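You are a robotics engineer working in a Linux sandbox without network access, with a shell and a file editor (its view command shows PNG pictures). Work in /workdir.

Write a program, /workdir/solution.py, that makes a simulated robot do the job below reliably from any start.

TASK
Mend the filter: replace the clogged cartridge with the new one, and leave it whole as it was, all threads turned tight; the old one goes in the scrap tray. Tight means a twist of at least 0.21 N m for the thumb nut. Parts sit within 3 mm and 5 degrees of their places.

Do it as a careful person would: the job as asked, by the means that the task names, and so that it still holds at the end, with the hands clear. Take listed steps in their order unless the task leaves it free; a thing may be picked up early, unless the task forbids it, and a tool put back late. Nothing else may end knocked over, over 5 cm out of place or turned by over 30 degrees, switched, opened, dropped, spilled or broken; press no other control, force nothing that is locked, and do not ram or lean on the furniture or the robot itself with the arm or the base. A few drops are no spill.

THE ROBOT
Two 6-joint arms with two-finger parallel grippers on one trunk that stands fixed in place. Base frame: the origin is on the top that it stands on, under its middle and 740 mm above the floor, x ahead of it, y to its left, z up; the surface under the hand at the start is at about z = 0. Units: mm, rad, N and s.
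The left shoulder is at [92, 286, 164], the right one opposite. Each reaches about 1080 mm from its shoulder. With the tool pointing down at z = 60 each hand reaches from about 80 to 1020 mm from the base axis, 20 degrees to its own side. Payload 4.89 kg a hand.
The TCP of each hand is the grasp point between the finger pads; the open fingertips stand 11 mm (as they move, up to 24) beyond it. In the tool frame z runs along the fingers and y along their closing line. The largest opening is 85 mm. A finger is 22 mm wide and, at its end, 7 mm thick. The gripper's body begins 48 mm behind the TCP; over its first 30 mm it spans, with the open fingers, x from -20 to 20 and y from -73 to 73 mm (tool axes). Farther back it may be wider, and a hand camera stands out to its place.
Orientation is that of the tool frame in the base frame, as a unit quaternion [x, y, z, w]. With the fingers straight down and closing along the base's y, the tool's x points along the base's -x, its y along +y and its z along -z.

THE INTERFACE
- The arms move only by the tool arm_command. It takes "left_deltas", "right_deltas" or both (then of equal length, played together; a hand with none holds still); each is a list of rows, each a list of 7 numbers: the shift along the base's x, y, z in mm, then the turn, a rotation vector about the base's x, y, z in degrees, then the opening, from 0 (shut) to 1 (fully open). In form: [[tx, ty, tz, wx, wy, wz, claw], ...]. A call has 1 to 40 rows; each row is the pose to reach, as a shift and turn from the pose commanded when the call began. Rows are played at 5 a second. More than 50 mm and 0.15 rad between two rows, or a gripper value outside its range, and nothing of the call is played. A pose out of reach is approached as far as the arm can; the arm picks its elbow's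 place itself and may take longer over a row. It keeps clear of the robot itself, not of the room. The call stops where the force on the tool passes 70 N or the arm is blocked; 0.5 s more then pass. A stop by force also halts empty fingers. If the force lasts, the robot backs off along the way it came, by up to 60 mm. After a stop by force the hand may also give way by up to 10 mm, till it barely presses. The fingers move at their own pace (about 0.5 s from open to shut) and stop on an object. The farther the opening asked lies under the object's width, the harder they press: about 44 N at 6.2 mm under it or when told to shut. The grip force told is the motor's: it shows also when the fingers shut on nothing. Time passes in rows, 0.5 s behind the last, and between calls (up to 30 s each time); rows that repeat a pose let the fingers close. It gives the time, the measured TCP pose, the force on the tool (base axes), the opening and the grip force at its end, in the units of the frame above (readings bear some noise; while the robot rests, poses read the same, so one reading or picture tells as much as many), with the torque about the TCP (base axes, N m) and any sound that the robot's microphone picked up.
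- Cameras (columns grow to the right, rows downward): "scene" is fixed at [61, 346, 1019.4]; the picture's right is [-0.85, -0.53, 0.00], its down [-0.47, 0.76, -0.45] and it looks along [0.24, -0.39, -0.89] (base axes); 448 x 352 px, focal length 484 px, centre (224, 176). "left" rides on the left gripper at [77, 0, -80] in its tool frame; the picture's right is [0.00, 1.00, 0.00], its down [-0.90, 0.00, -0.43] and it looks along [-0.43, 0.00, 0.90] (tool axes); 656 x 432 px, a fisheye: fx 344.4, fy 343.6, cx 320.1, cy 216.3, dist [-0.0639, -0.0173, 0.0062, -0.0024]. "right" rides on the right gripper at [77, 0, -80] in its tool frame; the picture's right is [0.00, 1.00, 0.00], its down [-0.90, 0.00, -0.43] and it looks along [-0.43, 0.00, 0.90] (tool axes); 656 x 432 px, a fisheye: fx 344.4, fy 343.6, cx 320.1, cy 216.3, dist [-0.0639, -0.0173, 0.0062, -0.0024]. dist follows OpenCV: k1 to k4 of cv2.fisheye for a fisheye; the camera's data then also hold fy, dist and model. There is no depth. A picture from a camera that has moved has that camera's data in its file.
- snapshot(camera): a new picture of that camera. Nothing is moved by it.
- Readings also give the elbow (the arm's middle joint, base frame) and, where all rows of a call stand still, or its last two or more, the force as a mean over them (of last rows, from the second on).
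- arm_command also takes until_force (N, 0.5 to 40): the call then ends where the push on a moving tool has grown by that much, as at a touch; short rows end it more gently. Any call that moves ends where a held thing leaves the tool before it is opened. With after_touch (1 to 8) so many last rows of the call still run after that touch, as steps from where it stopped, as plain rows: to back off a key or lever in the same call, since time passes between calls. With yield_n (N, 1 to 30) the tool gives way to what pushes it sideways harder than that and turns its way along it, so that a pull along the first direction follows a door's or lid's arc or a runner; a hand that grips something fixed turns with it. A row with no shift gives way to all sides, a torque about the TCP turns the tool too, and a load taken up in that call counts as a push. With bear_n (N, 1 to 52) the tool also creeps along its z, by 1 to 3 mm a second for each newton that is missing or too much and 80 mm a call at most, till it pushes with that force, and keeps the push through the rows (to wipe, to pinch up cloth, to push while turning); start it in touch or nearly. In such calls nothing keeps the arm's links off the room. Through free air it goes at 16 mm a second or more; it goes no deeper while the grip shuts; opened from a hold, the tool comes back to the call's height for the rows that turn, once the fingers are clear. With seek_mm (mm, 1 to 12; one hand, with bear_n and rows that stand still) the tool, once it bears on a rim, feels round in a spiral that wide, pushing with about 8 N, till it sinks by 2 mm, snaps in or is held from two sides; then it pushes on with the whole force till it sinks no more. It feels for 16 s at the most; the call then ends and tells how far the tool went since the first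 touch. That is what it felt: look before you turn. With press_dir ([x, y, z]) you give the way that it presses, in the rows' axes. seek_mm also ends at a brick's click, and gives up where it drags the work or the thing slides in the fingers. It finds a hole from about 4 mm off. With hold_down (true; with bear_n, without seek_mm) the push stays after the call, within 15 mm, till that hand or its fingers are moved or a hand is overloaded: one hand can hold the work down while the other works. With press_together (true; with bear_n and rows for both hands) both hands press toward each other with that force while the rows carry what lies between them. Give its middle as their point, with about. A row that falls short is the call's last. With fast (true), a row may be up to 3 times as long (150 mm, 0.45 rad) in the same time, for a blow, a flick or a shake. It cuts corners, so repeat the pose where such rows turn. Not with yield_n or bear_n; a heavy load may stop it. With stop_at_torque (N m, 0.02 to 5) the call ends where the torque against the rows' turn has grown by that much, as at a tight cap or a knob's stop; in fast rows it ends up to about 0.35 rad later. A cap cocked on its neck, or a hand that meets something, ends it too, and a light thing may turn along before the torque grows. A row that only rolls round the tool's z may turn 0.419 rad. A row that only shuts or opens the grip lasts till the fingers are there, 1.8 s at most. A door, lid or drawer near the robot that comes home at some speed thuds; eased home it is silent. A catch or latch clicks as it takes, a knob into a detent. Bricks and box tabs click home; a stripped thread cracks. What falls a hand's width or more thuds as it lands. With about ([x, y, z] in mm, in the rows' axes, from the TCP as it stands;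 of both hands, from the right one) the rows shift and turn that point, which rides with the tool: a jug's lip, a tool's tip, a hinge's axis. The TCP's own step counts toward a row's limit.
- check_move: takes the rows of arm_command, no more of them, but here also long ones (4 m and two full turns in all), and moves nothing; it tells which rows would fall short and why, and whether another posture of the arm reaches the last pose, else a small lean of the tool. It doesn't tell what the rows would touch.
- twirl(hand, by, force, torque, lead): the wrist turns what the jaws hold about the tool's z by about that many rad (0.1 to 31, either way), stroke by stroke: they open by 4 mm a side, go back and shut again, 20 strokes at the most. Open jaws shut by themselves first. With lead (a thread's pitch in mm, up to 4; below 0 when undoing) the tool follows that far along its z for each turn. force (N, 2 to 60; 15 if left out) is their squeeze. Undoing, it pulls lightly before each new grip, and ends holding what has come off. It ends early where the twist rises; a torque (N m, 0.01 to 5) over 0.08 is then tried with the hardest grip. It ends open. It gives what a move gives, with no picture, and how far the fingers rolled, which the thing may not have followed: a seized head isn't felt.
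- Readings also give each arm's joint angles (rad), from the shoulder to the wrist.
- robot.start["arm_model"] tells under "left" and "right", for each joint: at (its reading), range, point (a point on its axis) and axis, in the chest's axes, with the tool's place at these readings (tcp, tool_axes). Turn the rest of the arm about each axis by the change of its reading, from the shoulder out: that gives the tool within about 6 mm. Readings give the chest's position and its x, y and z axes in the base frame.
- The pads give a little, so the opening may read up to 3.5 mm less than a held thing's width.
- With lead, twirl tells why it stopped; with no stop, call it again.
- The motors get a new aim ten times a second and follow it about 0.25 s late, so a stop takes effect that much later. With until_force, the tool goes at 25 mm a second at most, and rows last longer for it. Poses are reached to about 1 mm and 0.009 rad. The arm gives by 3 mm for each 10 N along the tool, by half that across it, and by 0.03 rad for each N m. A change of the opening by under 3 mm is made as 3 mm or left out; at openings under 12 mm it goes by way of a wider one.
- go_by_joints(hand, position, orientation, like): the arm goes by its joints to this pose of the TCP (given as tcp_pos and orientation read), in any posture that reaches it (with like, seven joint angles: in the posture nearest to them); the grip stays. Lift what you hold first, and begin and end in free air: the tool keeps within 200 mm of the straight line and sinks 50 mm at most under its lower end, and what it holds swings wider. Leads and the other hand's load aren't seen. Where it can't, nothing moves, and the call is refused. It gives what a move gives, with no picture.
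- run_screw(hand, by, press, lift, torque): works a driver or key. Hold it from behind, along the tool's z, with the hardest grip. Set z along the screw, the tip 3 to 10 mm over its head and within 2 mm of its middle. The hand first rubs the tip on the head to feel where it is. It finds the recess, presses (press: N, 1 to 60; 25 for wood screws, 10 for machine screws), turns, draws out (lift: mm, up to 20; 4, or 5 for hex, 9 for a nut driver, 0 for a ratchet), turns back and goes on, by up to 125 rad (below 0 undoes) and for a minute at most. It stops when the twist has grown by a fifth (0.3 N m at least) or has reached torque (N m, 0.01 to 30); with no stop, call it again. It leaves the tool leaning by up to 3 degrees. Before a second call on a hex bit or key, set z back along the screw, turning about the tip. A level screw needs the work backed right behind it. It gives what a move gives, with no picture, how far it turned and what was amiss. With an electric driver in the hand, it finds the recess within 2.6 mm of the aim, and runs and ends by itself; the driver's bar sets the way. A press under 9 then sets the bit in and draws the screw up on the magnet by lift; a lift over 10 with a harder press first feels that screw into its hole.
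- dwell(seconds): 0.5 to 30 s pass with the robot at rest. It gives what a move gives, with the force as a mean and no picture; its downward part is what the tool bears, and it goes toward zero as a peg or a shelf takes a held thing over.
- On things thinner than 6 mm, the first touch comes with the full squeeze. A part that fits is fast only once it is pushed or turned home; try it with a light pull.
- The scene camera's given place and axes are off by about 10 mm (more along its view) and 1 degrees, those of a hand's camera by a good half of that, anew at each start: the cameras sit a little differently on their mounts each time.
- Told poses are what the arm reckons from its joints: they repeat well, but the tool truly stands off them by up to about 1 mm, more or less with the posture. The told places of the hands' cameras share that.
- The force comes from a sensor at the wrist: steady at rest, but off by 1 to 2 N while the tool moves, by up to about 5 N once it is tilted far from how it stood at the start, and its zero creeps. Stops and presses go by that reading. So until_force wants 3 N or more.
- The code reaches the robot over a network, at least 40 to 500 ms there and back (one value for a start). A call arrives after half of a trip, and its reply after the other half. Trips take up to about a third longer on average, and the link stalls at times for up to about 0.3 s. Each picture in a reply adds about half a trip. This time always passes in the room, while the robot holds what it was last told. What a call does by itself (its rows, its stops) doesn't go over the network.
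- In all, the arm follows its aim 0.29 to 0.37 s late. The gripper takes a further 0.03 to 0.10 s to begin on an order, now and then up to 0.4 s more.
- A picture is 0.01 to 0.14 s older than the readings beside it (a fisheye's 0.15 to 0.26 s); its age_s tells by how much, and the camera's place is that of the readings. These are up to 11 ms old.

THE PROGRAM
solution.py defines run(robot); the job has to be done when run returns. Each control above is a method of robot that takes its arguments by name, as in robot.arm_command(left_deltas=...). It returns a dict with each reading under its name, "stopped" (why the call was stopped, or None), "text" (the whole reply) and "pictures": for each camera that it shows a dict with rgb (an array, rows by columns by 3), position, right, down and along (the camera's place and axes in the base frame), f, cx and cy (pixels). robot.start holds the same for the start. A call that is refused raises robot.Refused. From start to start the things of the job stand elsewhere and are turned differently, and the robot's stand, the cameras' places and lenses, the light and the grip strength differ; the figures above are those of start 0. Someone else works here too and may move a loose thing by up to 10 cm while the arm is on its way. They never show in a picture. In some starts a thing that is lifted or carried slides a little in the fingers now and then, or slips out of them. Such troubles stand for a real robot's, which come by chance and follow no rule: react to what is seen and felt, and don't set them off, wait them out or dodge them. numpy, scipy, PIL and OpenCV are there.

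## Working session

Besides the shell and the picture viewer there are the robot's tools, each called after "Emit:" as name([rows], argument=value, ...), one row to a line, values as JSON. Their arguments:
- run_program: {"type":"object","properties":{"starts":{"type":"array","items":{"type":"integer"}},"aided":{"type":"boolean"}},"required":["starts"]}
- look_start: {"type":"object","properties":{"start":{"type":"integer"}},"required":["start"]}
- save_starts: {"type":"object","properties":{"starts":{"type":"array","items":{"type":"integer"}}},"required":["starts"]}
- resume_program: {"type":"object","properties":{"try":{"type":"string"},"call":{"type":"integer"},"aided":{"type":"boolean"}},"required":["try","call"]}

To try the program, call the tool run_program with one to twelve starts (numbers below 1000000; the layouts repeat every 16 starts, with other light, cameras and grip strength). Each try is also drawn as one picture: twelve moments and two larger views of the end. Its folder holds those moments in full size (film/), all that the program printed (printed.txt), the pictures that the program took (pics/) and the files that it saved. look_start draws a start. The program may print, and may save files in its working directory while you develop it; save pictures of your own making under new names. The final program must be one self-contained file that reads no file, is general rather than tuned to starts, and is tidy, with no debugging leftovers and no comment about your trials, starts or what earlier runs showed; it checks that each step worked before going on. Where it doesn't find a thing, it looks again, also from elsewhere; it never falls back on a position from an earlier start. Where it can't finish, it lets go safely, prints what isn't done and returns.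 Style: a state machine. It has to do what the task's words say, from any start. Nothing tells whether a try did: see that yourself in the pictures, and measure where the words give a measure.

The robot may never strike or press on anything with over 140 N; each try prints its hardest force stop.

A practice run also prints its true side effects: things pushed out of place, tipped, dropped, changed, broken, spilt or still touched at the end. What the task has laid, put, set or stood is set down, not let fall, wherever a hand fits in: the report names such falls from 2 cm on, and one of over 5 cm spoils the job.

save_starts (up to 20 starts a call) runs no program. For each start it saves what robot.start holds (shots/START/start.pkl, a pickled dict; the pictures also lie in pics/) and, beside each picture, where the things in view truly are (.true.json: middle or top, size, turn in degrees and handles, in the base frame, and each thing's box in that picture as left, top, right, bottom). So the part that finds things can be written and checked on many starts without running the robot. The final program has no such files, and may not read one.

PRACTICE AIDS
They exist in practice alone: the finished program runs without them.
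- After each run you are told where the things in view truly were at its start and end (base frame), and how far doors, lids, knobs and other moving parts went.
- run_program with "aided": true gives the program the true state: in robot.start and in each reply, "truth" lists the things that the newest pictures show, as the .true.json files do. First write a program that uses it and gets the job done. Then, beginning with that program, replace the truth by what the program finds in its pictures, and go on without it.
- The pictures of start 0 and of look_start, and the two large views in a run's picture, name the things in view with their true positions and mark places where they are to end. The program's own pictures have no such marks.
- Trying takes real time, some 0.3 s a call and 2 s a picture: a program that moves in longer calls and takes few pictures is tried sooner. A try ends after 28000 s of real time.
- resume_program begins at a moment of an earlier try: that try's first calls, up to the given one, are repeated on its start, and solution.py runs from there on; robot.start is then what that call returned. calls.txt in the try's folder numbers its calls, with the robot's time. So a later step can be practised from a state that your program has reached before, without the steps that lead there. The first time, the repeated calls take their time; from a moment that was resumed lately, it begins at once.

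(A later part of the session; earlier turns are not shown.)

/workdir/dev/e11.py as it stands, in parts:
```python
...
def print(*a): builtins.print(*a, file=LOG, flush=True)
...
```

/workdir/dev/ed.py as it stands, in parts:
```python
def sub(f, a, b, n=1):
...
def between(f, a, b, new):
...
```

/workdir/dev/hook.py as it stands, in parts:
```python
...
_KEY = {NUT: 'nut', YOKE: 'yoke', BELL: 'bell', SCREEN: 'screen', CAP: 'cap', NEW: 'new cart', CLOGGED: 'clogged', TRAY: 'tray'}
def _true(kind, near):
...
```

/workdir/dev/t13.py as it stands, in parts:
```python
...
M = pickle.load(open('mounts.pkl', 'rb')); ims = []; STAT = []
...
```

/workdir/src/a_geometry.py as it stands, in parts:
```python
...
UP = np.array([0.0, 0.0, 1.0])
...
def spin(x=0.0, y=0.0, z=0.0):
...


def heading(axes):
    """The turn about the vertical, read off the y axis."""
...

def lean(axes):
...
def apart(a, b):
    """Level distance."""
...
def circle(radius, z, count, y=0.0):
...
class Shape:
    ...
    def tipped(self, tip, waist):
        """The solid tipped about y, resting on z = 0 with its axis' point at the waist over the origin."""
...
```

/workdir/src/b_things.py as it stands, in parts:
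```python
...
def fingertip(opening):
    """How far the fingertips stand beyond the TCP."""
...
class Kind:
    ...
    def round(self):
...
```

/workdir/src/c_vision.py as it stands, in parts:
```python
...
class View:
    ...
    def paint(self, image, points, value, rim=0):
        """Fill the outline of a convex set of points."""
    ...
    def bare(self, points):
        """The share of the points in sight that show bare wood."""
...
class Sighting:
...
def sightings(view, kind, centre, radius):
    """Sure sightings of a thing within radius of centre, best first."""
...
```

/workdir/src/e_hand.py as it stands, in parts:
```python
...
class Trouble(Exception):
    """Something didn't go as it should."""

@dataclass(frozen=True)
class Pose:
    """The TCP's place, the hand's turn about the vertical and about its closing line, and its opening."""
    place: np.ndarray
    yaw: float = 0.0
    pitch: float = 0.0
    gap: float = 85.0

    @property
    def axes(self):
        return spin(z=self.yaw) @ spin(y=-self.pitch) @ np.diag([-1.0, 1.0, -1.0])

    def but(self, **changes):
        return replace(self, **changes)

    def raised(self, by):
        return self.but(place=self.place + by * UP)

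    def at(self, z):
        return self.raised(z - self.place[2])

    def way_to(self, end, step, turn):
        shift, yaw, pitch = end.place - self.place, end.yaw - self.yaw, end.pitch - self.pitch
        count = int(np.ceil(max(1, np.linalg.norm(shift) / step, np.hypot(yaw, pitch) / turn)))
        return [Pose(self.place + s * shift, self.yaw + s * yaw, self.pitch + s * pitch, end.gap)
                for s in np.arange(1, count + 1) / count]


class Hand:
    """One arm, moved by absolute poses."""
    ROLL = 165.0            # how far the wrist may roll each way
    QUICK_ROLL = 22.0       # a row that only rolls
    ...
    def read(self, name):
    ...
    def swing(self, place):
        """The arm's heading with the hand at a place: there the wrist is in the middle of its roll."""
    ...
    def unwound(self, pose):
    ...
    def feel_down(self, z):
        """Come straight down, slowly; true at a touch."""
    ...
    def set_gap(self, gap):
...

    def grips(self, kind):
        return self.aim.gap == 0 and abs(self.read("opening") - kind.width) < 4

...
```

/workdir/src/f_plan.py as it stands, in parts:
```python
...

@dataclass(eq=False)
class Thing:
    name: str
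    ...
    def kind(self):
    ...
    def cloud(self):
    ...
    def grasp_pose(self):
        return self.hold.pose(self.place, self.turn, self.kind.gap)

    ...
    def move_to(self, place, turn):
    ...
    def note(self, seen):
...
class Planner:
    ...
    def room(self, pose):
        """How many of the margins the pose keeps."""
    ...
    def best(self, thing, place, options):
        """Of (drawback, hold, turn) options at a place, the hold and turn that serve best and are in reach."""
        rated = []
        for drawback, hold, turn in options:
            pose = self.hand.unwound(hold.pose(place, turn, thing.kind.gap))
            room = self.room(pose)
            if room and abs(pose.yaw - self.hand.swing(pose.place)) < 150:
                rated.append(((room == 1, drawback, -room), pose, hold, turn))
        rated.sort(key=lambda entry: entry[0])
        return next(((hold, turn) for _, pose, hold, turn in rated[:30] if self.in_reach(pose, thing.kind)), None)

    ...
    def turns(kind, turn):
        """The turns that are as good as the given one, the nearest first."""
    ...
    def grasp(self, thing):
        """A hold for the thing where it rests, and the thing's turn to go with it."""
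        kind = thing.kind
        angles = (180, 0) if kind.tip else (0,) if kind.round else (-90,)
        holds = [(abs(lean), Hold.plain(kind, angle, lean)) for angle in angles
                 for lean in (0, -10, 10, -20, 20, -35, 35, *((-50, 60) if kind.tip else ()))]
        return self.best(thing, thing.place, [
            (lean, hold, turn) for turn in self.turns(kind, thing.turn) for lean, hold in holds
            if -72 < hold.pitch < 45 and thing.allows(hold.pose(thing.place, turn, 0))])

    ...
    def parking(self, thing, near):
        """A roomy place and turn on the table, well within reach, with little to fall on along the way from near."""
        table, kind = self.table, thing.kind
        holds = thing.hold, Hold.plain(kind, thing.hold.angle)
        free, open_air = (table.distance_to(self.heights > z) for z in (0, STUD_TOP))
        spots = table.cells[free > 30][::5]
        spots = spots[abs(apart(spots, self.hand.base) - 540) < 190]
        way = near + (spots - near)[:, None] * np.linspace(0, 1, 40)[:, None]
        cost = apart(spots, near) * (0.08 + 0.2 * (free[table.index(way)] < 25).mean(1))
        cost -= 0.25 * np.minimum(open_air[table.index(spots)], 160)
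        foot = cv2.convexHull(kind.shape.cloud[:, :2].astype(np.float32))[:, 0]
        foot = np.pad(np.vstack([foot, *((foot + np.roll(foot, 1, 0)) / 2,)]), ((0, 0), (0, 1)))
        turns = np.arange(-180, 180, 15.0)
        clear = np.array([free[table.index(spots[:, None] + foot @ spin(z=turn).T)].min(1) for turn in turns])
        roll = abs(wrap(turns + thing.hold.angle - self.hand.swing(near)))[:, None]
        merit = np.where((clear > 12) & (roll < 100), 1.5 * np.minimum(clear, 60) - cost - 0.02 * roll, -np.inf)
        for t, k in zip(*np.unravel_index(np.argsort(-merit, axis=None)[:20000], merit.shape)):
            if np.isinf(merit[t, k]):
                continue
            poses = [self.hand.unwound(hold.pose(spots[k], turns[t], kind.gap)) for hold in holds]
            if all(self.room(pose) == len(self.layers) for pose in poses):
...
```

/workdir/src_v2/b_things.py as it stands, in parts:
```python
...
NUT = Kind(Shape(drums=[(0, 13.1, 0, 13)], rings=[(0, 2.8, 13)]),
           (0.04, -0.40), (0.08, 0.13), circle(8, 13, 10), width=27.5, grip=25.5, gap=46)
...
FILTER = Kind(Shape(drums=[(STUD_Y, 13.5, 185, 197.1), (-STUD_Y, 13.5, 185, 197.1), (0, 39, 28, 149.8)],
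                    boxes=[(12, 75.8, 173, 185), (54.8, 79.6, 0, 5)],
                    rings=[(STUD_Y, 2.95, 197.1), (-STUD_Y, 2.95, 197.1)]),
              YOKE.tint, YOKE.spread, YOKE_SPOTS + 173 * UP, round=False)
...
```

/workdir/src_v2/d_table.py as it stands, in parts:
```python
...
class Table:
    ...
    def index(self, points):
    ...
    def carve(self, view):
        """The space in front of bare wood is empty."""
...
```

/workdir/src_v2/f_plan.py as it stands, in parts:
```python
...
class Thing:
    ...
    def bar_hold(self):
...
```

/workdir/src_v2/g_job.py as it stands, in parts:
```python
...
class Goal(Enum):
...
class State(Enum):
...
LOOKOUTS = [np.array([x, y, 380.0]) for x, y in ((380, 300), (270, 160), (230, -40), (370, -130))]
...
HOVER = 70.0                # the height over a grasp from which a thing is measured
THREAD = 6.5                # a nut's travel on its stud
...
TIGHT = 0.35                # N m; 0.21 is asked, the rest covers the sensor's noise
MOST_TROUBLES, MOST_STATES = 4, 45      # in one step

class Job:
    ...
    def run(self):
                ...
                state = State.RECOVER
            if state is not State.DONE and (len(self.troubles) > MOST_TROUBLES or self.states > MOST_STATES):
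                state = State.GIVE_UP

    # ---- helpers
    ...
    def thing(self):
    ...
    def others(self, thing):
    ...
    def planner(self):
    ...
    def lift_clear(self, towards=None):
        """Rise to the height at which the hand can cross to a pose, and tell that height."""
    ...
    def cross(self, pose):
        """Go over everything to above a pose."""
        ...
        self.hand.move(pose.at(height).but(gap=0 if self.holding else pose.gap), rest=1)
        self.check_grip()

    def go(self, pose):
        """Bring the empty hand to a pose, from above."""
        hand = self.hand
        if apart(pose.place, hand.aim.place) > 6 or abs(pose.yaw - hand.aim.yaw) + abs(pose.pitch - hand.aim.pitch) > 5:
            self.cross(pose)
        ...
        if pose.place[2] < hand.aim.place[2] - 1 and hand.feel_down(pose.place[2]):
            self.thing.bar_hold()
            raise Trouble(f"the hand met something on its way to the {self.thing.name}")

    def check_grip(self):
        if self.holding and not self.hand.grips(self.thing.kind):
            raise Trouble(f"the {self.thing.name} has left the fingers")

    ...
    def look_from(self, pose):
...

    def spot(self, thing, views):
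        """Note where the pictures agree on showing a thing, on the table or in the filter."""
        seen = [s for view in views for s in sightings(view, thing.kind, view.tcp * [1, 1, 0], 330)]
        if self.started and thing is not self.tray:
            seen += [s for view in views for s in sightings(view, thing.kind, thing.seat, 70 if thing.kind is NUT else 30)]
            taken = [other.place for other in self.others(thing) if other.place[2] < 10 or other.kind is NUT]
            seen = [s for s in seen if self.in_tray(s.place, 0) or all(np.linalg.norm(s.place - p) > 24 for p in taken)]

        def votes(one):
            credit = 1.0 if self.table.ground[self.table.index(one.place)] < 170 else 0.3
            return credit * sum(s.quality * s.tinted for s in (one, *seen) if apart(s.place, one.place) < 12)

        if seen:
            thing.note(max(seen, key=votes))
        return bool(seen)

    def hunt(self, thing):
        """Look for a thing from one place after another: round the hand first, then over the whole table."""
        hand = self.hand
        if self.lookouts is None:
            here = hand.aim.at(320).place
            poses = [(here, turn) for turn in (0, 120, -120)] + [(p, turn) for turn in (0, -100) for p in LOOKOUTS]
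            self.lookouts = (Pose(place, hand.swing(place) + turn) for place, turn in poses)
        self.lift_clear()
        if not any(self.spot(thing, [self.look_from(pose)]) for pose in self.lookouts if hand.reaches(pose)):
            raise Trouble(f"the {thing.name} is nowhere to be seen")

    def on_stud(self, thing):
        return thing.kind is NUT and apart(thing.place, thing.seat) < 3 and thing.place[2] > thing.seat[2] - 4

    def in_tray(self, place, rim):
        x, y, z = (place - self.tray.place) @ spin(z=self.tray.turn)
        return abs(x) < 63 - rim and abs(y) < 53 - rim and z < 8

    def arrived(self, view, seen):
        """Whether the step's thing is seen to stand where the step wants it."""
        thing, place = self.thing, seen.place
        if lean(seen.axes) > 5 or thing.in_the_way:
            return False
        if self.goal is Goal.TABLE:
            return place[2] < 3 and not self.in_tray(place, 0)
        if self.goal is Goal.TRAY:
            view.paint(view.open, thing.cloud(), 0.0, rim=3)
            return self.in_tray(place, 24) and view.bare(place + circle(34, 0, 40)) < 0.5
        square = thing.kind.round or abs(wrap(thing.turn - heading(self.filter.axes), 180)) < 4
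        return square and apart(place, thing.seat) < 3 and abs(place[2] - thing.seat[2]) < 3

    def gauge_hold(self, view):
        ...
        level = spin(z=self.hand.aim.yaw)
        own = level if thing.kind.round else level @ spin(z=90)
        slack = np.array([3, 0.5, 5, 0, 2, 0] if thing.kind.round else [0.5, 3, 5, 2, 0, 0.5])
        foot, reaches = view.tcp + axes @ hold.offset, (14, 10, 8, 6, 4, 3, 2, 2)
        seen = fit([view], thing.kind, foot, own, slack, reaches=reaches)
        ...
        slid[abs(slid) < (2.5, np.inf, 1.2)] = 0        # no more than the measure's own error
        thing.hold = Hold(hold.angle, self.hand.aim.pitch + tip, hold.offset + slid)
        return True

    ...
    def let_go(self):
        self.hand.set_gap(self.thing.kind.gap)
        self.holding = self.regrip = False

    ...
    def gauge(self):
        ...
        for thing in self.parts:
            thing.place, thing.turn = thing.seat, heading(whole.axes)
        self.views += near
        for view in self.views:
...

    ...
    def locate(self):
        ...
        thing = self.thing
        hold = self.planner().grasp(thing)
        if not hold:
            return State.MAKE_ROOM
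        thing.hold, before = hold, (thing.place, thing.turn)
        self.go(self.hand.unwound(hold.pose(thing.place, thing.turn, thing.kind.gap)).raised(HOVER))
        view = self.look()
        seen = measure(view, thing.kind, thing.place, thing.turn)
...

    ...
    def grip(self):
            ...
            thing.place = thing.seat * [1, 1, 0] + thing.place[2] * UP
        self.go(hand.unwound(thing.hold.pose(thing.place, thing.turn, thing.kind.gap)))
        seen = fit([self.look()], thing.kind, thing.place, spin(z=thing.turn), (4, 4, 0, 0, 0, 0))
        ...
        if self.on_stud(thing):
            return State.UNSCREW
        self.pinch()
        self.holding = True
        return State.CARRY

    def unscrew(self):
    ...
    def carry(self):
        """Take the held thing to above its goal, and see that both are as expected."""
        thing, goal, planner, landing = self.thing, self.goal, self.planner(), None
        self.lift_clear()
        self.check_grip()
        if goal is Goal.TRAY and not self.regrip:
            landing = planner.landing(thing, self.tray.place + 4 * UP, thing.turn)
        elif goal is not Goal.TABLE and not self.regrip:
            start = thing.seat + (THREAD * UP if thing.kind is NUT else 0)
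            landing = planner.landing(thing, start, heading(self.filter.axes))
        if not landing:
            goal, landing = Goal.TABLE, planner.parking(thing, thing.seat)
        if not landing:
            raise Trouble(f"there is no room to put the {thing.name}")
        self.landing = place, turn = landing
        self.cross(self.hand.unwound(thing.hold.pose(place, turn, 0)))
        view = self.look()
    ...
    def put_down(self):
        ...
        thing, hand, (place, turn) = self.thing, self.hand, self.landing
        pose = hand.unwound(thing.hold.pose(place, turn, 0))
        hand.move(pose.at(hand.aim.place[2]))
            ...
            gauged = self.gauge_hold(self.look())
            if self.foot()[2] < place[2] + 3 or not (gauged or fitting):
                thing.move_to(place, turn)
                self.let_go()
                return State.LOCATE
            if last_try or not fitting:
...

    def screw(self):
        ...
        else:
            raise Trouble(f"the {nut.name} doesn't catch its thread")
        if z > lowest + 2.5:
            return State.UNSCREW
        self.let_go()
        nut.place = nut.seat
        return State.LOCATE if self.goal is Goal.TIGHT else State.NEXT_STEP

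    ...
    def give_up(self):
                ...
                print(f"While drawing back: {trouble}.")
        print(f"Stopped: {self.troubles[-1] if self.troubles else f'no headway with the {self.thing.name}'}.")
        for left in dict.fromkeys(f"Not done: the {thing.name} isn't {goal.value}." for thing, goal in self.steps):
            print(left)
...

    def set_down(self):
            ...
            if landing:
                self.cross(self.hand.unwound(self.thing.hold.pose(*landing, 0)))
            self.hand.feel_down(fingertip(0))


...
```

```bash
cd /workdir && cat dev/hook.py dev/build.sh dev/ed.py dev/runs.py dev/core.py dev/sum.py dev/t13.py; ls runs; ls runs/016 runs/016/*109* | head -60
```

```text
# ======================================================================== DEV HOOKS
import pickle, time as _time, builtins, traceback
np.set_printoptions(suppress=True, precision=1, linewidth=200)
_LOG = open('log.txt', 'w'); _META = []; _S = dict(calls=0, state='', job=None, truth=[])
def log(*a): builtins.print(*a, file=_LOG, flush=True)
_KEY = {NUT: 'nut', YOKE: 'yoke', BELL: 'bell', SCREEN: 'screen', CAP: 'cap', NEW: 'new cart', CLOGGED: 'clogged', TRAY: 'tray'}
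def _true(kind, near):
    t = [t for t in _S['truth'] if _KEY.get(kind, '?') in t['name'] and 'centre' in t]
    if not t: return ''
    t = min(t, key=lambda t: np.linalg.norm(np.array(t['centre']) - near))
    return f"TRUE {t['centre'][:2]} z{t['foot_top_z'][0]} tilt {t['tilt']} yaw {t['yaw']}"
class _Robot:
    def __init__(self, robot): self.r, self.start, self.Refused = robot, robot.start, robot.Refused
    def __getattr__(self, name):
        def call(**kw):
            _S['calls'] += 1
            try: r = getattr(self.r, name)(**kw)
            except self.Refused as e: log('   REFUSED', name, e); raise
            if r.get('truth'): _S['truth'] = r['truth']
            if name == 'check_move':
                if 'every row' not in r['text']: log('   check:', r['text'][:160].replace('\n', ' | '))
            elif name != 'snapshot':
                t = ' | '.join(l for l in r['text'].split('\n') if not l.startswith(('left_', 'right_', 'chest', 't:', 'left joints', 'right joints')))
                if r['stopped'] or 'reach' in t or 'heard' in t or 'sound' in t or 'seek_mm' in kw or _S['state'] in ('unscrew', 'tighten', 'screw'):
                    log('   call', _S['calls'], 't', r['t'], 'tcp', r['left_tcp_pos'], 'open', r['left_opening'], 'F', r['left_contact_force'], 'Mz', r['left_moment'][2], t[:200], _true(_S['job'].thing.kind, np.array(r['left_tcp_pos'])))
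            return r
        return call
def _wrap_state(name):
    f = getattr(Job, name)
    def g(self):
        _S['state'] = name; t0 = _time.process_time()
        log(f"{name.upper()} {self.thing.name}/{self.goal.name} t={self.hand.reply['t']} call={_S['calls']} aim={self.hand.aim.place} yaw={self.hand.aim.yaw:.0f} pitch={self.hand.aim.pitch:.0f} place={self.thing.place}")
        try: r = f(self)
        except Trouble as e: log('   TROUBLE', e); builtins.print('T', self.thing.name, self.goal.name, name, 'SLIP' if 'left the' in str(e) else str(e)[:50], self.hand.tcp.round()); raise
        if name == 'carry': log('   landing', self.landing, 'regrip', self.regrip, '->', r.name)
        if name == 'take_stock': log('   new', self.new.place, 'tray', self.tray.place, round(self.tray.turn))
        if name == 'gauge': log('   filter', self.filter.place, round(heading(self.filter.axes), 2), round(self.filter.quality, 2), self.camera.mount); pickle.dump((self.camera.mount, self.filter.place, self.filter.axes), open('gauge.pkl', 'wb'))
        if name in ('make_room',) or (name, r.name) in (('carry', 'CARRY'), ('put_down', 'CARRY'), ('grip', 'LOCATE'), ('screw', 'UNSCREW'), ('tighten', 'SCREW')): builtins.print('..', self.thing.name, name, '->', r.name)
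        return r
    setattr(Job, name, g)
for _s in State:
    if _s is not State.DONE: _wrap_state(_s.name.lower())
_look = Job.look
def _look2(self):
    v = _look(self)
    _META.append(dict(call=_S['calls'], truth=_S['truth'], pos=self.hand.tcp, quat=self.hand.read('orientation'), opening=float(self.hand.read('opening')), state=_S['state'], thing=self.thing.name, goal=self.goal.name, place=self.thing.place, turn=self.thing.turn, aim=(self.hand.aim.yaw, self.hand.aim.pitch), hold=(self.thing.hold.angle, self.thing.hold.pitch, self.thing.hold.offset), holding=self.holding, lens={k: v.picture[k] for k in v.picture if k != 'rgb'}))
    pickle.dump(_META, open('meta.pkl', 'wb'))
    return v
Job.look = _look2
_fit = fit
def fit(views, kind, place, axes, slack, *a, **k):
    s = _fit(views, kind, place, axes, slack, *a, **k)
    if _S['state'] not in ('survey', 'gauge', 'take_stock') and k.get('reaches') != (5, 3, 2, 2):
        log(f"   fit#{_S['calls']} {_KEY.get(kind)} {s.place} d={s.place - place} lean {lean(s.axes):.1f} q {s.quality:.2f} tint {s.tinted:.2f}", _true(kind, s.place))
    return s
_bare = View.bare
def _bare2(self, p):
    b = _bare(self, p); log(f'   bare {b:.2f}'); return b
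View.bare = _bare2
_spot = Job.spot
def _spot2(self, thing, views):
    r = _spot(self, thing, views); log(f"   spot#{_S['calls']}", thing.name, r, thing.place, _true(thing.kind, thing.place if thing.place is not None else np.zeros(3))); return r
Job.spot = _spot2
def run(robot):
    job = _S['job'] = Job(_Robot(robot))
    try: job.run()
    except Exception: log(traceback.format_exc()); raise
    log('END t', job.hand.reply['t'], 'calls', _S['calls'], 'cpu', round(_time.process_time()))
#!/bin/bash
cd /workdir
if [ "$1" = final ]; then cat src/[a-z]_*.py > solution.py; else cat src/[a-z]_*.py dev/hook.py $2 > solution.py; fi
python3 -c "import ast;ast.parse(open('solution.py').read())" && wc -l solution.py
def sub(f, a, b, n=1):
    f = '/workdir/src/' + f; s = open(f).read(); assert s.count(a) >= 1, (f, a)
    if n == 1: assert s.count(a) == 1, (f, a, s.count(a))
    open(f, 'w').write(s.replace(a, b))
def between(f, a, b, new):
    f = '/workdir/src/' + f; s = open(f).read(); i = s.index(a); j = s.index(b, i) if b else len(s)
    open(f, 'w').write(s[:i] + new + s[j:])
from core import *
def views(run, pick=lambda m: True):
    d = f'/workdir/runs/{run}/'
    M = pickle.load(open(d + 'meta.pkl', 'rb')); files = sorted(glob.glob(d + 'pics/*_left.png'))[1:]
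    assert len(files) == len(M), (len(files), len(M))
    import json
    def pic(m, f): return dict(m['lens'], rgb=cv2.imread(f)[:, :, ::-1].copy())
    cam = Camera(pic(M[0], files[0]), M[0]['pos'], Rotation.from_quat(M[0]['quat']).as_matrix())
    cam.mount = pickle.load(open(d + 'gauge.pkl', 'rb'))[0]
    for m, f in list(zip(M, files))[:4]: View(cam, pic(m, f), m['pos'], m['opening'])
    out = []
    for m, f in zip(M, files):
        if pick(m):
            v = View(cam, pic(m, f), m['pos'], m['opening']); v.m = m; v.truth = m['truth']; v.file = f; out.append(v)
    return out
def crop(v, p, half=40, scale=4):
    u = v.project(np.array(p, float)[None])[0]; im = cv2.getRectSubPix(np.ascontiguousarray(v.picture['rgb'][:, :, ::-1]), (2 * half, 2 * half), tuple(map(float, u)))
    return np.ascontiguousarray(cv2.resize(im, None, fx=scale, fy=scale, interpolation=cv2.INTER_CUBIC)[::-1, ::-1])
import glob, sys, pickle
_src = ''.join(open(f).read() for f in sorted(glob.glob('/workdir/src/[a-z]_*.py')))
exec(compile(_src, 'core_src', 'exec'), globals())
import time
np.set_printoptions(suppress=True, linewidth=200)
STARTS = [f'012_start{s}' for s in range(1, 7)] + [f'013_start{s}' for s in range(6, 16)]
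def ffiles(s, pat=''): return sorted(glob.glob(f'/workdir/runs/{s}/shot*{pat}*.pkl'))
def load(f, cam):
    d = pickle.load(open(f, 'rb'))
    R = Rotation.from_quat(d['quat']).as_matrix()
    v = View(cam, d['pic'], np.array(d['pos']), d['opening'])
    v.truth = d['truth']; v.name = '/'.join(f.split('/')[-2:]); v.pos = np.array(d['pos']); v.tag = d['tag']; v.opening = d['opening']
    return v
def tr(v, name, near=None):
    t = [t for t in v.truth if name in t['name'] and 'centre' in t]
    if near is not None: t.sort(key=lambda t: np.linalg.norm(np.array(t['centre']) - near))
    return t[0] if t else None
def draw(v, shape=None, p=None, R=None, scale=2, crop=True, mask=False, pad=15):
    im = np.ascontiguousarray(v.picture['rgb'][:, :, ::-1]).copy()
    if mask: im[v.open < .5] = im[v.open < .5] // 2 + np.array([0, 60, 0], np.uint8)
    im = cv2.resize(im, None, fx=scale, fy=scale, interpolation=cv2.INTER_CUBIC)
    if shape is not None:
        P, T = shape.edges((v.eye() - p) @ R)
        uv = (v.project(p + P @ R.T) + .5) * scale - .5
        for u in uv: cv2.circle(im, (int(round(u[0])), int(round(u[1]))), 1 if scale > 2 else 0, (0, 255, 0), -1)
        if crop:
            lo = np.maximum(uv.min(0) - pad * scale, 0).astype(int); hi = (uv.max(0) + pad * scale).astype(int)
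            if im[lo[1]:hi[1], lo[0]:hi[0]].size: im = im[lo[1]:hi[1], lo[0]:hi[0]]
    return np.ascontiguousarray(im[::-1, ::-1])
def sheet(out, ims, cols, size=None):
    if size: ims = [cv2.resize(i, None, fx=min(size[0] / i.shape[1], size[1] / i.shape[0]), fy=min(size[0] / i.shape[1], size[1] / i.shape[0]), interpolation=cv2.INTER_AREA) for i in ims]
    h = max(i.shape[0] for i in ims); w = max(i.shape[1] for i in ims)
    ims = [np.pad(i, ((0, h - i.shape[0]), (0, w - i.shape[1]), (0, 0))) for i in ims]
    while len(ims) % cols: ims.append(np.zeros_like(ims[0]))
    cv2.imwrite(out, np.vstack([np.hstack(ims[i:i + cols]) for i in range(0, len(ims), cols)]))
NAMES = {'nut': NUT, 'yoke': YOKE, 'bell': BELL, 'screen': SCREEN, 'cap': CAP, 'new cart': NEW, 'clogged': CLOGGED, 'tray': TRAY}

def camera(s):
    st = pickle.load(open(f'/workdir/shots/{int(s.split("start")[1])}/start.pkl', 'rb'))
    return Camera(st['pictures']['left'], np.array(st['left_tcp_pos']), Rotation.from_quat(st['left_orientation']).as_matrix())
import sys, re, glob, numpy as np
for d in sorted(glob.glob(f'/workdir/runs/{sys.argv[1]}_start*')):
    L = open(d + '/log.txt').read().split('\n'); state = ''; out = []; tw = []; last = None
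    for i, l in enumerate(L):
        if l[:1].isupper():
            if state.startswith('TIGHTEN') and mz: tw.append(f"{len(mz)-8}:{np.mean(mz[-4:-1])-np.mean(mz[2:6]):.2f}")
            state = l.split(' t=')[0]; mz = []
        elif l.startswith('   call') and state.startswith('TIGHTEN'): mz.append(float(re.search(r'Mz (\S+)', l).group(1)))
        elif 'seek' in l.lower() or 'spiral' in l: out.append('seek ' + state)
        elif l.startswith('   fit') and state.startswith(('CARRY', 'PUT_DOWN')) and 'tray' not in l and not L[i+1].startswith('   fit#' + l.split('#')[1].split()[0] + ' ' + l.split()[1]):
            dd = np.array(re.search(r'd=\[(.*?)\]', l).group(1).split(), float); q = float(re.search(r' q (\S+)', l).group(1)); ln = float(re.search(r'lean (\S+)', l).group(1))
            if abs(dd).max() > 2.3 or q < 0.36 or ln > 0: out.append(f"{state.split('/')[0][:14]} d={dd} q{q} lean{ln}")
        elif l.startswith('   check:'): out.append('check')
        elif 'regrip True' in l: out.append('regrip ' + state)
    print(d.split('/')[-1], 'tight', tw, '|', '; '.join(out))
from core import *
M = pickle.load(open('mounts.pkl', 'rb')); ims = []; STAT = []
class Rb:
    Refused = KeyError
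    def __init__(s, st): s.start = st
for s in STARTS:
    st = pickle.load(open(f'/workdir/shots/{int(s.split("start")[1])}/start.pkl', 'rb'))
    job = Job(Rb(st)); cam = job.camera; cam.mount = M[s][0][:6]
    job.hand.reaches = lambda *p: apart(p[-1].place, job.hand.base) > 222
    job.views = [load(f, cam) for f in ffiles(s, 'survey')] + [load(f, cam) for f in ffiles(s, 'calib')][-4:]
    whole = job.filter = Sighting(M[s][1], M[s][2], 1, 1, None); job.frame = whole.place + FRAME.cloud @ whole.axes.T
    for t in (*job.parts, job.new): t.seat = whole.place + whole.axes @ t.seat
    for t in job.parts: t.place, t.turn = t.seat, heading(whole.axes)
    for v in job.views: job.table.carve(v)
    job.table.explain(job.frame)
    t0 = time.time(); job.take_stock(); out = [s, f'{time.time() - t0:.1f}s']
    for t, name in ((job.new, 'new cart'), (job.tray, 'tray')):
        e = apart(t.place, [tr(u, name) for u in job.views if tr(u, name)][0]['centre']); out.append(f'{name} {e:.1f}')
    t0 = time.time(); BAD = []
    while job.steps[0][1] is not Goal.TIGHT:
        t, g = job.steps[0]; P = job.planner(); h = P.grasp(t)
        if not h: out.append('NOGRASP ' + t.name); break
        t.hold = h; pose = job.hand.unwound(h.pose(t.place, t.turn, t.kind.gap)); r1 = P.room(pose)
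        L = P.parking(t, t.seat) if g is Goal.TABLE else P.landing(t, job.tray.place + 4 * UP, t.turn) if g is Goal.TRAY else P.landing(t, t.seat, heading(whole.axes))
        if not L: out.append('NOLAND ' + t.name); break
        t.place, t.turn = L; p2 = job.hand.unwound(h.pose(*L, t.kind.gap)); r2 = P.room(p2)
        out.append(f'{t.name[:3]}:{r1}{r2}{pose.pitch or ""}')
        if t is job.old: H = job.table.heights(np.vstack([job.frame] + [x.cloud() for x in job.things]))
        if g is not Goal.TRAY and t.place[2] < 1 or t is job.old:
            u = t if t is not job.old else job.new; keep = u.place, job.steps; job.steps = [(u, g)]; PP = job.planner(); free = 4 * cv2.distanceTransform((PP.heights == 0).astype(np.uint8), cv2.DIST_L2, 5)
            for _ in range(6):
                a = np.random.rand() * 6.3; u.place = keep[0] + np.random.uniform(60, 100) * np.array([np.cos(a), np.sin(a), 0])
                if free[job.table.index(u.cloud())].min() < 4: continue
                hh = PP.grasp(u); STAT.append((u.name, hh and (abs(hh.pitch), int(PP.room(hh.pose(u.place, u.turn, u.kind.gap))))))
                if not hh: BAD.append(u.place)
            u.place, job.steps = keep
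        job.steps.pop(0)
    print(s, ' '.join(o for o in out if 'NO' in o), end='; ')
    im = cv2.applyColorMap((H / 270 * 255).astype(np.uint8), cv2.COLORMAP_JET); im[H == 0] = 255
    for b in BAD: cv2.circle(im, tuple(int(i) for i in job.table.index(b)[::-1]), 2, (255, 0, 255), -1)
    im = cv2.resize(im[::-1, ::-1], None, fx=1.6, fy=1.6, interpolation=cv2.INTER_NEAREST); cv2.putText(im, s, (3, 14), 0, .5, (255, 255, 255), 1); ims.append(im)
sheet('/workdir/pics/v.png', ims, 4)
import collections; print(collections.Counter(x[1] for x in STAT)); print(collections.Counter(x[0] for x in STAT if not x[1]))
002_start1
003_start0
004_start0
005_start0
006_start0
007_start0
008_start0
009_start0
010_start0
011_start11
012_start1
012_start2
012_start3
012_start4
012_start5
012_start6
013_start10
013_start11
013_start12
013_start13
013_start14
013_start15
013_start6
013_start7
013_start8
013_start9
014_start0
014_start11
014_start5
015_start100
015_start101
015_start102
015_start103
015_start104
015_start105
015_start106
015_start107
015_start108
015_start109
015_start110
015_start111
016_start101
016_start109
016_start112
016_start113
016_start114
016_start115
016_start116
016_start117
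016_start118
016_start119
016_start120
016_start121ls: cannot access 'runs/016': No such file or directory
ls: cannot access 'runs/016/*109*': No such file or directory
```

```bash
cd /workdir && diff src_v2/f_plan.py src/f_plan.py | grep '^<' ; cat src_v2/b_things.py
```

```text
<     pitch: float            # the hand's pitch when the thing is upright
<     def plain(cls, kind, angle, pitch=0.0):
<         pads = 12.0
<         return cls(angle, pitch, pads * UP + (pads - kind.grip) * UP @ Pose(UP, 0, pitch).axes)
<     kind: Kind
<     turn: float = 0.0
<     barred: tuple = ()              # holds that have failed where it is now
<     def __post_init__(self):
<         self.hold = Hold.plain(self.kind, 45.0 if self.kind.round else -90.0)
< 
<     def bar_hold(self):
<         self.barred += (self.hold,)
< 
<     def allows(self, hold):
<         return all(abs(wrap(hold.angle - bad.angle)) + 3 * abs(hold.pitch - bad.pitch) > 50 for bad in self.barred)
< 
<     def move_to(self, place, turn):
<         if self.place is not None and np.linalg.norm(place - self.place) > 10:
<             self.barred, self.in_the_way = (), False
<         self.place, self.turn = place, turn
<         upright = Pose(UP, self.hold.angle, self.hold.pitch).axes
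<         return self.hold.offset + self.kind.shape.cloud @ upright
<         self.move_to(seen.place, self.turn + (0 if self.kind.round else wrap(heading(seen.axes) - self.turn, 180)))
<     def room(self, pose):
<         """How many of the margins the hand and the three housings of the wrist keep."""
<         side = spin(z=self.hand.swing(knuckle))[:, 1]
<         back = 100 * unit(np.cross(side, pose.axes[:, 2]))
<         wrist = np.vstack([knuckle + at + circle(50, -52, 24) for at in (0, back, back + 127 * side)])
<         wrist = wrist[wrist[:, 0] > 170]        # nearer by, the robot keeps clear of itself
<         points = np.vstack([pose.place + underside(pose.gap) @ pose.axes.T, wrist])
<         body = np.vstack([underside(0), underside(85), *load])
<             points = body @ pose.axes.T
<             under = np.maximum(self.layers[-1][self.table.index(pose.place + points)], STUD_TOP)
<     def roomiest(self, kind, options):
<         """Of (hold, place, turn) options, the most upright and roomy one that the arm can take."""
<         for hold, place, turn in options:
<             pose = self.hand.unwound(hold.pose(place, turn, kind.gap))
<                 rated.append(((room == 1, abs(pose.pitch), -room), pose, (hold, place, turn)))
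<         return next((option for _, pose, option in rated[:24] if self.in_reach(pose, kind)), None)
<     def turns(kind):
<         """The turns that make no difference to a thing, least first."""
<         return sorted(range(-180, 180, 15 if kind.round else 180), key=abs)
<         """A hold for the thing where it stands."""
<         holds = [Hold.plain(thing.kind, thing.hold.angle + turn, pitch)
<                  for turn in self.turns(thing.kind) for pitch in (0, -10, 10, -20, 20, -35, 35)]
<         option = self.roomiest(thing.kind, [(hold, thing.place, thing.turn) for hold in holds if thing.allows(hold)])
<         return option and option[0]
<         option = self.roomiest(thing.kind, [(thing.hold, place, turn + more) for more in self.turns(thing.kind)])
<         return option and option[1:]
<         foot = kind.shape.cloud[kind.shape.cloud[:, 2] < 2][::3]
<             pose = self.hand.unwound(thing.hold.pose(spots[k], turns[t], kind.gap))
<             if self.room(pose) == len(self.layers):
<                 if self.in_reach(pose, kind):
<                 merit[:, apart(spots, spots[k]) < 40] = -np.inf
# ---------------------------------------------------------------------------- the things

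@dataclass(frozen=True, eq=False)
class Kind:
    """What a thing looks like and how it is held."""
    shape: Shape
    tint: tuple             # log red/green and log blue/green against the table's wood
    spread: tuple           # how far the tint may stray
    spots: np.ndarray       # points that show the tint from above
    round: bool = True
    width: float = 0.0      # between the pads
    grip: float = 0.0       # the TCP's height over the foot
    gap: float = 0.0        # the opening to come down with


STUD_Y = 62.0
STUD_TOP = 199.0
YOKE_SPOTS = lattice((-7, 7), (-42, 42), (12, 12), step=14)
GREY = (-0.175, 0.34), (0.07, 0.10)
CARTRIDGE = Shape(drums=[(0, 26, 0, 80)], rings=[(0, 6.9, 80)])

NUT = Kind(Shape(drums=[(0, 13.1, 0, 13)], rings=[(0, 2.8, 13)]),
           (0.04, -0.40), (0.08, 0.13), circle(8, 13, 10), width=27.5, grip=25.5, gap=46)
YOKE = Kind(Shape(boxes=[(12, 76, 0, 12)], rings=[(STUD_Y, 3.5, 12), (-STUD_Y, 3.5, 12)]),
            (0.08, -0.74), (0.10, 0.22), YOKE_SPOTS, round=False, width=24, grip=25, gap=46)
BELL = Kind(Shape(drums=[(0, 38.8, 1, 126.5), (0, 15.6, 128, 147.7)]),
            (-0.45, 0.73), (0.20, 0.20), circle(28, 128, 12), width=32, grip=154, gap=56)
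SCREEN = Kind(Shape(drums=[(0, 30.9, 0, 105), (0, 8.4, 107, 122)]),
              *GREY, circle(22, 107, 12), width=18, grip=134, gap=44)
CAP = Kind(Shape(drums=[(0, 24, 1, 5.2), (0, 10.7, 5.2, 20.1)]),
           (0.82, 0.24), (0.25, 0.15), circle(17, 5, 12), width=22, grip=32, gap=46)
NEW = Kind(CARTRIDGE, *GREY, circle(17, 80, 12), width=51, grip=78, gap=74)
CLOGGED = Kind(CARTRIDGE, (0.14, -0.10), (0.06, 0.09), circle(17, 80, 12), width=51, grip=78, gap=74)
TRAY = Kind(Shape(boxes=[(63, 53, 3, 30)], wall=6),
            *GREY, lattice((-45, 45), (-36, 36), (15, 15), step=24), round=False)
FILTER = Kind(Shape(drums=[(STUD_Y, 13.5, 185, 197.1), (-STUD_Y, 13.5, 185, 197.1), (0, 39, 28, 149.8)],
                    boxes=[(12, 75.8, 173, 185), (54.8, 79.6, 0, 5)],
                    rings=[(STUD_Y, 2.95, 197.1), (-STUD_Y, 2.95, 197.1)]),
              YOKE.tint, YOKE.spread, YOKE_SPOTS + 173 * UP, round=False)
FRAME = Shape(drums=[(STUD_Y, 7, 0, STUD_TOP), (-STUD_Y, 7, 0, STUD_TOP), (0, 6, 0, 113), (0, 46, 0, 32)],
              boxes=[(55, 80, 0, 6), (85, 40, 0, 24)])
```

```bash
cd /workdir/dev && cat > /tmp/e1.py <<'EOF'
import sys; sys.path.insert(0, '/workdir/dev')
from ed import *
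F = 'f_plan.py'
between(F, '@dataclass(frozen=True)\nclass Hold', '@dataclass(eq=False)\nclass Thing', '''@dataclass(frozen=True)
class Hold:
    """How a thing sits in the fingers."""
    angle: float            # the hand's yaw less the thing's turn
    pitch: float            # the hand's pitch when the thing rests
    offset: np.ndarray      # the thing's foot in the tool's frame
    width: float
    gap: float

    @classmethod
    def plain(cls, kind, angle, lean=0.0):
        """The usual hold, or one that leans from it. A fallen thing is taken so that a quarter turn can right it."""
        pitch = lean + (0 if not kind.tip else 30 if angle else -60)
        pads = (kind.grip - kind.pads) * UP
        if kind.tip:        # the fingers' corners have to clear the table before and after that turn
            pads = np.maximum(pads, [16 + kind.shape.cloud[:, 0].min(), 0, 18]).clip(0)
        else:
            pads[2] += np.abs(spin(y=pitch)[2]) @ [11, 0, 12] - 12
        return cls(angle, pitch, kind.pads * UP - pads @ Pose(UP, angle, pitch).axes, kind.width, kind.gap)

    @property
    def axes(self):
        """The tool's axes in the thing's frame."""
        return Pose(UP, self.angle, self.pitch).axes

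    def pose(self, place, turn):
        pose = Pose(place, turn + self.angle, self.pitch, self.gap)
        return pose.but(place=place - pose.axes @ self.offset)


''')
sub(F, "self.hold.pose(self.place, self.turn, self.kind.gap)", "self.hold.pose(self.place, self.turn)")
sub(F, "hold.pose(place, turn, thing.kind.gap))", "hold.pose(place, turn))")
sub(F, "hold.pose(thing.place, turn, 0))])", "hold.pose(thing.place, turn))])")
sub(F, "hold.pose(spots[k], turns[t], kind.gap))", "hold.pose(spots[k], turns[t]))")
sub(F, '''        foot = cv2.convexHull(kind.shape.cloud[:, :2].astype(np.float32))[:, 0]
        foot = np.pad(np.vstack([foot, *((foot + np.roll(foot, 1, 0)) / 2,)]), ((0, 0), (0, 1)))
''', '''        foot = np.unique(np.round(kind.shape.cloud / 6) * [6, 6, 0], axis=0)
''')
sub(F, '''        table, kind = self.table, thing.kind
        holds = thing.hold, Hold.plain(kind, thing.hold.angle)
''', '''        table, kind = self.table, thing.kind
        if not -72 < thing.hold.pitch < 45:
            return None
        holds = thing.hold, Hold.plain(kind, thing.hold.angle)
''')
E = 'e_hand.py'
sub(E, '''    def grips(self, kind):
        return self.aim.gap == 0 and abs(self.read("opening") - kind.width) < 4''', '''    def grips(self, hold):
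        return self.aim.gap == 0 and abs(self.read("opening") - hold.width) < 4''')
G = 'g_job.py'
sub(G, "MOST_TROUBLES, MOST_STATES = 4, 45 ", "MOST_TROUBLES, MOST_STATES = 6, 70 ")
sub(G, "self.hand.grips(self.thing.kind)", "self.hand.grips(self.thing.hold)", 3)
sub(G, "            self.thing.bar_hold()\n", "            self.thing.barred += (pose,)\n")
sub(G, '''            if state is not State.DONE and (len(self.troubles) > MOST_TROUBLES or self.states > MOST_STATES):
                state = State.GIVE_UP
''', '''            if state is not State.DONE and (len(self.troubles) > MOST_TROUBLES or self.states > MOST_STATES):
                state = State.GIVE_UP
''')
between(G, '    def spot(self', '    def on_stud', '''    def spot(self, thing, views):
        """Note where the pictures agree on showing a thing: on the table, standing or fallen, or in the filter."""
        upright = thing.upright
        kinds = [tipped(upright, tip) for tip in (0, *upright.rests)]
        seen = [s for view in views for kind in kinds[:None if self.started else 1]
                for s in sightings(view, kind, view.tcp * [1, 1, 0], 330)]
        if self.started and thing is not self.tray:
            seen += [s for view in views for s in sightings(view, upright, thing.seat, 70 if upright is NUT else 30)]
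            taken = [other.place for other in self.others(thing) if other.place[2] < 10 or other.upright is NUT]
            seen = [s for s in seen if self.in_tray(s.place, 0) or all(np.linalg.norm(s.place - p) > 24 for p in taken)]

        def votes(one):
            credit = 1.0 if one.kind.tip or self.table.ground[self.table.index(one.place)] < 170 else 0.3
            alike = [s for s in seen if s.kind is one.kind and apart(s.place, one.place) < 12]
            return credit * sum(s.quality * s.tinted for s in (one, *alike))

        if seen:
            thing.note(max(seen, key=votes))
        return bool(seen)

    def hunt(self, thing):
        """Look for a thing from one place after another: round the hand first, then over the whole table."""
        hand = self.hand
        if self.lookouts is None:
            here = hand.aim.at(320).place
            poses = [(here, turn) for turn in (0, 120, -120)] + [(p, 0) for p in here + circle(130, 0, 4)]
            poses += [(p, turn) for turn in (0, -100) for p in LOOKOUTS]
            self.lookouts = (Pose(place, hand.swing(place) + turn) for place, turn in poses)
        self.lift_clear()
        for pose in filter(hand.reaches, self.lookouts):
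            view = self.look_from(pose)
            self.table.carve(view)
            if self.spot(thing, [view]):
                return
        raise Trouble(f"the {thing.name} is nowhere to be seen")

''')
sub(G, '''        if lean(seen.axes) > 5 or thing.in_the_way:
            return False
        if self.goal is Goal.TABLE:
            return place[2] < 3 and not self.in_tray(place, 0)
        if self.goal is Goal.TRAY:
            view.paint(view.open, thing.cloud(), 0.0, rim=3)
            return self.in_tray(place, 24) and view.bare(place + circle(34, 0, 40)) < 0.5
''', '''        if lean(seen.axes) > 5 or thing.in_the_way:
            return False
        if self.goal is Goal.TRAY:
            view.paint(view.open, thing.cloud(), 0.0, rim=3)
            return self.in_tray(place, 24) and view.bare(place + circle(34, 0, 40)) < 0.5
        if thing.tip:
            return False
        if self.goal is Goal.TABLE:
            return place[2] < 3 and not self.in_tray(place, 0)
''')
sub(G, '''        own = level if thing.kind.round else level @ spin(z=90)
        slack = np.array([3, 0.5, 5, 0, 2, 0] if thing.kind.round else [0.5, 3, 5, 2, 0, 0.5])
''', '''        own = level @ spin(z=-hold.angle)
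        slack = np.array([0.5, 3, 5, 2, 0, 0.5] if hold.angle % 180 else [3, 0.5, 5, 0, 2, 0])
''')
sub(G, "thing.hold = Hold(hold.angle, self.hand.aim.pitch + tip, hold.offset + slid)", "thing.hold = replace(hold, pitch=self.hand.aim.pitch + tip, offset=hold.offset + slid)")
sub(G, "        self.hand.set_gap(self.thing.kind.gap)\n", "        self.hand.set_gap(self.thing.hold.gap if self.thing.hold else 85)\n")
sub(G, "            thing.place, thing.turn = thing.seat, heading(whole.axes)\n", "            thing.move_to(thing.seat, thing.turn if thing.kind.round else heading(whole.axes))\n")
sub(G, '''        hold = self.planner().grasp(thing)
        if not hold:
            return State.MAKE_ROOM
        thing.hold, before = hold, (thing.place, thing.turn)
        self.go(self.hand.unwound(hold.pose(thing.place, thing.turn, thing.kind.gap)).raised(HOVER))
''', '''        grasp = self.planner().grasp(thing)
        if not grasp:
            return State.MAKE_ROOM
        thing.hold, thing.turn = grasp
        before = thing.place, thing.turn
        self.go(self.hand.unwound(thing.grasp_pose()).raised(HOVER))
''')
sub(G, "            thing.bar_hold()\n", "            thing.barred += (self.hand.aim,)\n")
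sub(G, "hand.unwound(thing.hold.pose(thing.place, thing.turn, thing.kind.gap))", "hand.unwound(thing.grasp_pose())")
between(G, '        thing, goal, planner, landing = self.thing, self.goal, self.planner(), None', '        if not landing:\n            goal, landing', '''        thing, goal, planner, landing = self.thing, self.goal, self.planner(), None
        self.lift_clear()
        self.check_grip()
        if thing.tip:
            goal, righted = Goal.TABLE, thing.righted()
            landing = planner.parking(righted, thing.seat)
            if landing:
                thing.tip, thing.hold, self.regrip = righted.tip, righted.hold, True
        elif goal is Goal.TRAY and not self.regrip:
            landing = planner.landing(thing, self.tray.place + 4 * UP, thing.turn)
        elif goal is not Goal.TABLE and not self.regrip:
            start = thing.seat + (THREAD * UP if thing.kind is NUT else 0)
            landing = planner.landing(thing, start, thing.turn if thing.kind.round else heading(self.filter.axes))
''')
sub(G, "        if thing.tip:\n            goal, righted", "        if thing.tip and not self.regrip:\n            goal, righted")
sub(G, "self.cross(self.hand.unwound(thing.hold.pose(place, turn, 0)))", "self.cross(self.hand.unwound(thing.hold.pose(place, turn)))")
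sub(G, "pose = hand.unwound(thing.hold.pose(place, turn, 0))", "pose = hand.unwound(thing.hold.pose(place, turn)).but(gap=0)")
sub(G, "self.thing.hold.pose(*landing, 0)", "self.thing.hold.pose(*landing)")
sub(G, '''                self.check_grip()
                if fitting or not hand.feel_down(fingertip(0)):
                    break
''', '''                self.check_grip()
                if fitting and thing.kind is NUT:       # upside down, it slides over the thread
                    thing.tip = 180.0
                if fitting or not hand.feel_down(fingertip(0)):
                    break
''')
sub(G, '''            if self.foot()[2] < place[2] + 3 or not (gauged or fitting):
                thing.move_to(place, turn)
                self.let_go()
''', '''            if self.foot()[2] < place[2] + (3 if fitting else 6) or not (gauged or fitting):
                thing.move_to(place, turn)
                thing.tip *= thing.tip > 45             # from less it settles on its foot
                self.let_go()
''')
sub(G, '''        else:
            raise Trouble(f"the {nut.name} doesn't catch its thread")
        if z > lowest + 2.5:
            return State.UNSCREW
''', '''        else:
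            return State.UNSCREW
        if z > lowest + 2.5:
            return State.UNSCREW
''')
sub(G, '''        print(f"Stopped: {self.troubles[-1] if self.troubles else f'no headway with the {self.thing.name}'}.")
''', '''        stuck = f"no headway with the {self.thing.name}"
        print(f"Stopped: {stuck if self.states > MOST_STATES else self.troubles[-1]}.")
''')
EOF
python3 /tmp/e1.py && python3 - <<'EOF'
s = open('/workdir/dev/hook.py').read()
s = s.replace("_true(_S['job'].thing.kind,", "_true(_S['job'].thing.upright,")
s = s.replace("hold=(self.thing.hold.angle, self.thing.hold.pitch, self.thing.hold.offset)", "tip=self.thing.tip, hold=self.thing.hold and (self.thing.hold.angle, self.thing.hold.pitch, self.thing.hold.offset)")
s = s.replace("def _true(kind, near):\n", "def _true(kind, near):\n    if kind.tip: kind = _S['job'].thing.upright\n")
s = s.replace("{_KEY.get(kind)} {s.place} d=", "{_KEY.get(kind, kind.tip)} {s.place} h {heading(s.axes):.0f} d=")
s = s.replace("place={self.thing.place}\")", "place={self.thing.place} tip={self.thing.tip} turn={self.thing.turn:.0f}\")")
s = s.replace("thing.name, r, thing.place, _true", "thing.name, r, thing.place, 'tip', thing.tip, 'turn', round(thing.turn), _true")
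open('/workdir/dev/hook.py', 'w').write(s)
s = open('/workdir/dev/t13.py').read()
s = s.replace("Sighting(M[s][1]", "Sighting(FILTER, M[s][1]").replace("t.place, t.turn = t.seat, heading(whole.axes)", "t.move_to(t.seat, t.turn if t.kind.round else heading(whole.axes))")
s = s.replace("t.hold = h; pose = job.hand.unwound(h.pose(t.place, t.turn, t.kind.gap))", "t.hold, t.turn = h; h = t.hold; pose = job.hand.unwound(t.grasp_pose())")
s = s.replace("h.pose(*L, t.kind.gap)", "h.pose(*L)").replace("(abs(hh.pitch), int(PP.room(hh.pose(u.place, u.turn, u.kind.gap))))", "(abs(hh[0].pitch), int(PP.room(hh[0].pose(u.place, hh[1]))))")
s = s.replace("P.landing(t, t.seat, heading(whole.axes))", "P.landing(t, t.seat, t.turn if t.kind.round else heading(whole.axes))")
open('/workdir/dev/t13.py', 'w').write(s)
EOF
time python3 t13.py
```

```text
012_start1 ; 012_start2 ; 012_start3 ; 012_start4 ; 012_start5 ; 012_start6 ; 013_start6 ; 013_start7 ; 013_start8 ; 013_start9 ; 013_start10 ; 013_start11 ; 013_start12 ; 013_start13 ; 013_start14 ; 013_start15 ; Counter({(0, 4): 281, (0, 3): 52, (0, 2): 28, None: 23, (10, 4): 21, (10, 3): 17, (10, 2): 12, (0, 1): 8, (20, 2): 7, (20, 3): 3, (20, 4): 3, (35, 4): 1})
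Counter({'yoke': 13, 'right thumb nut': 5, 'new cartridge': 5})
real	2m14.278s
user	2m12.851s
sys	0m7.112s
```

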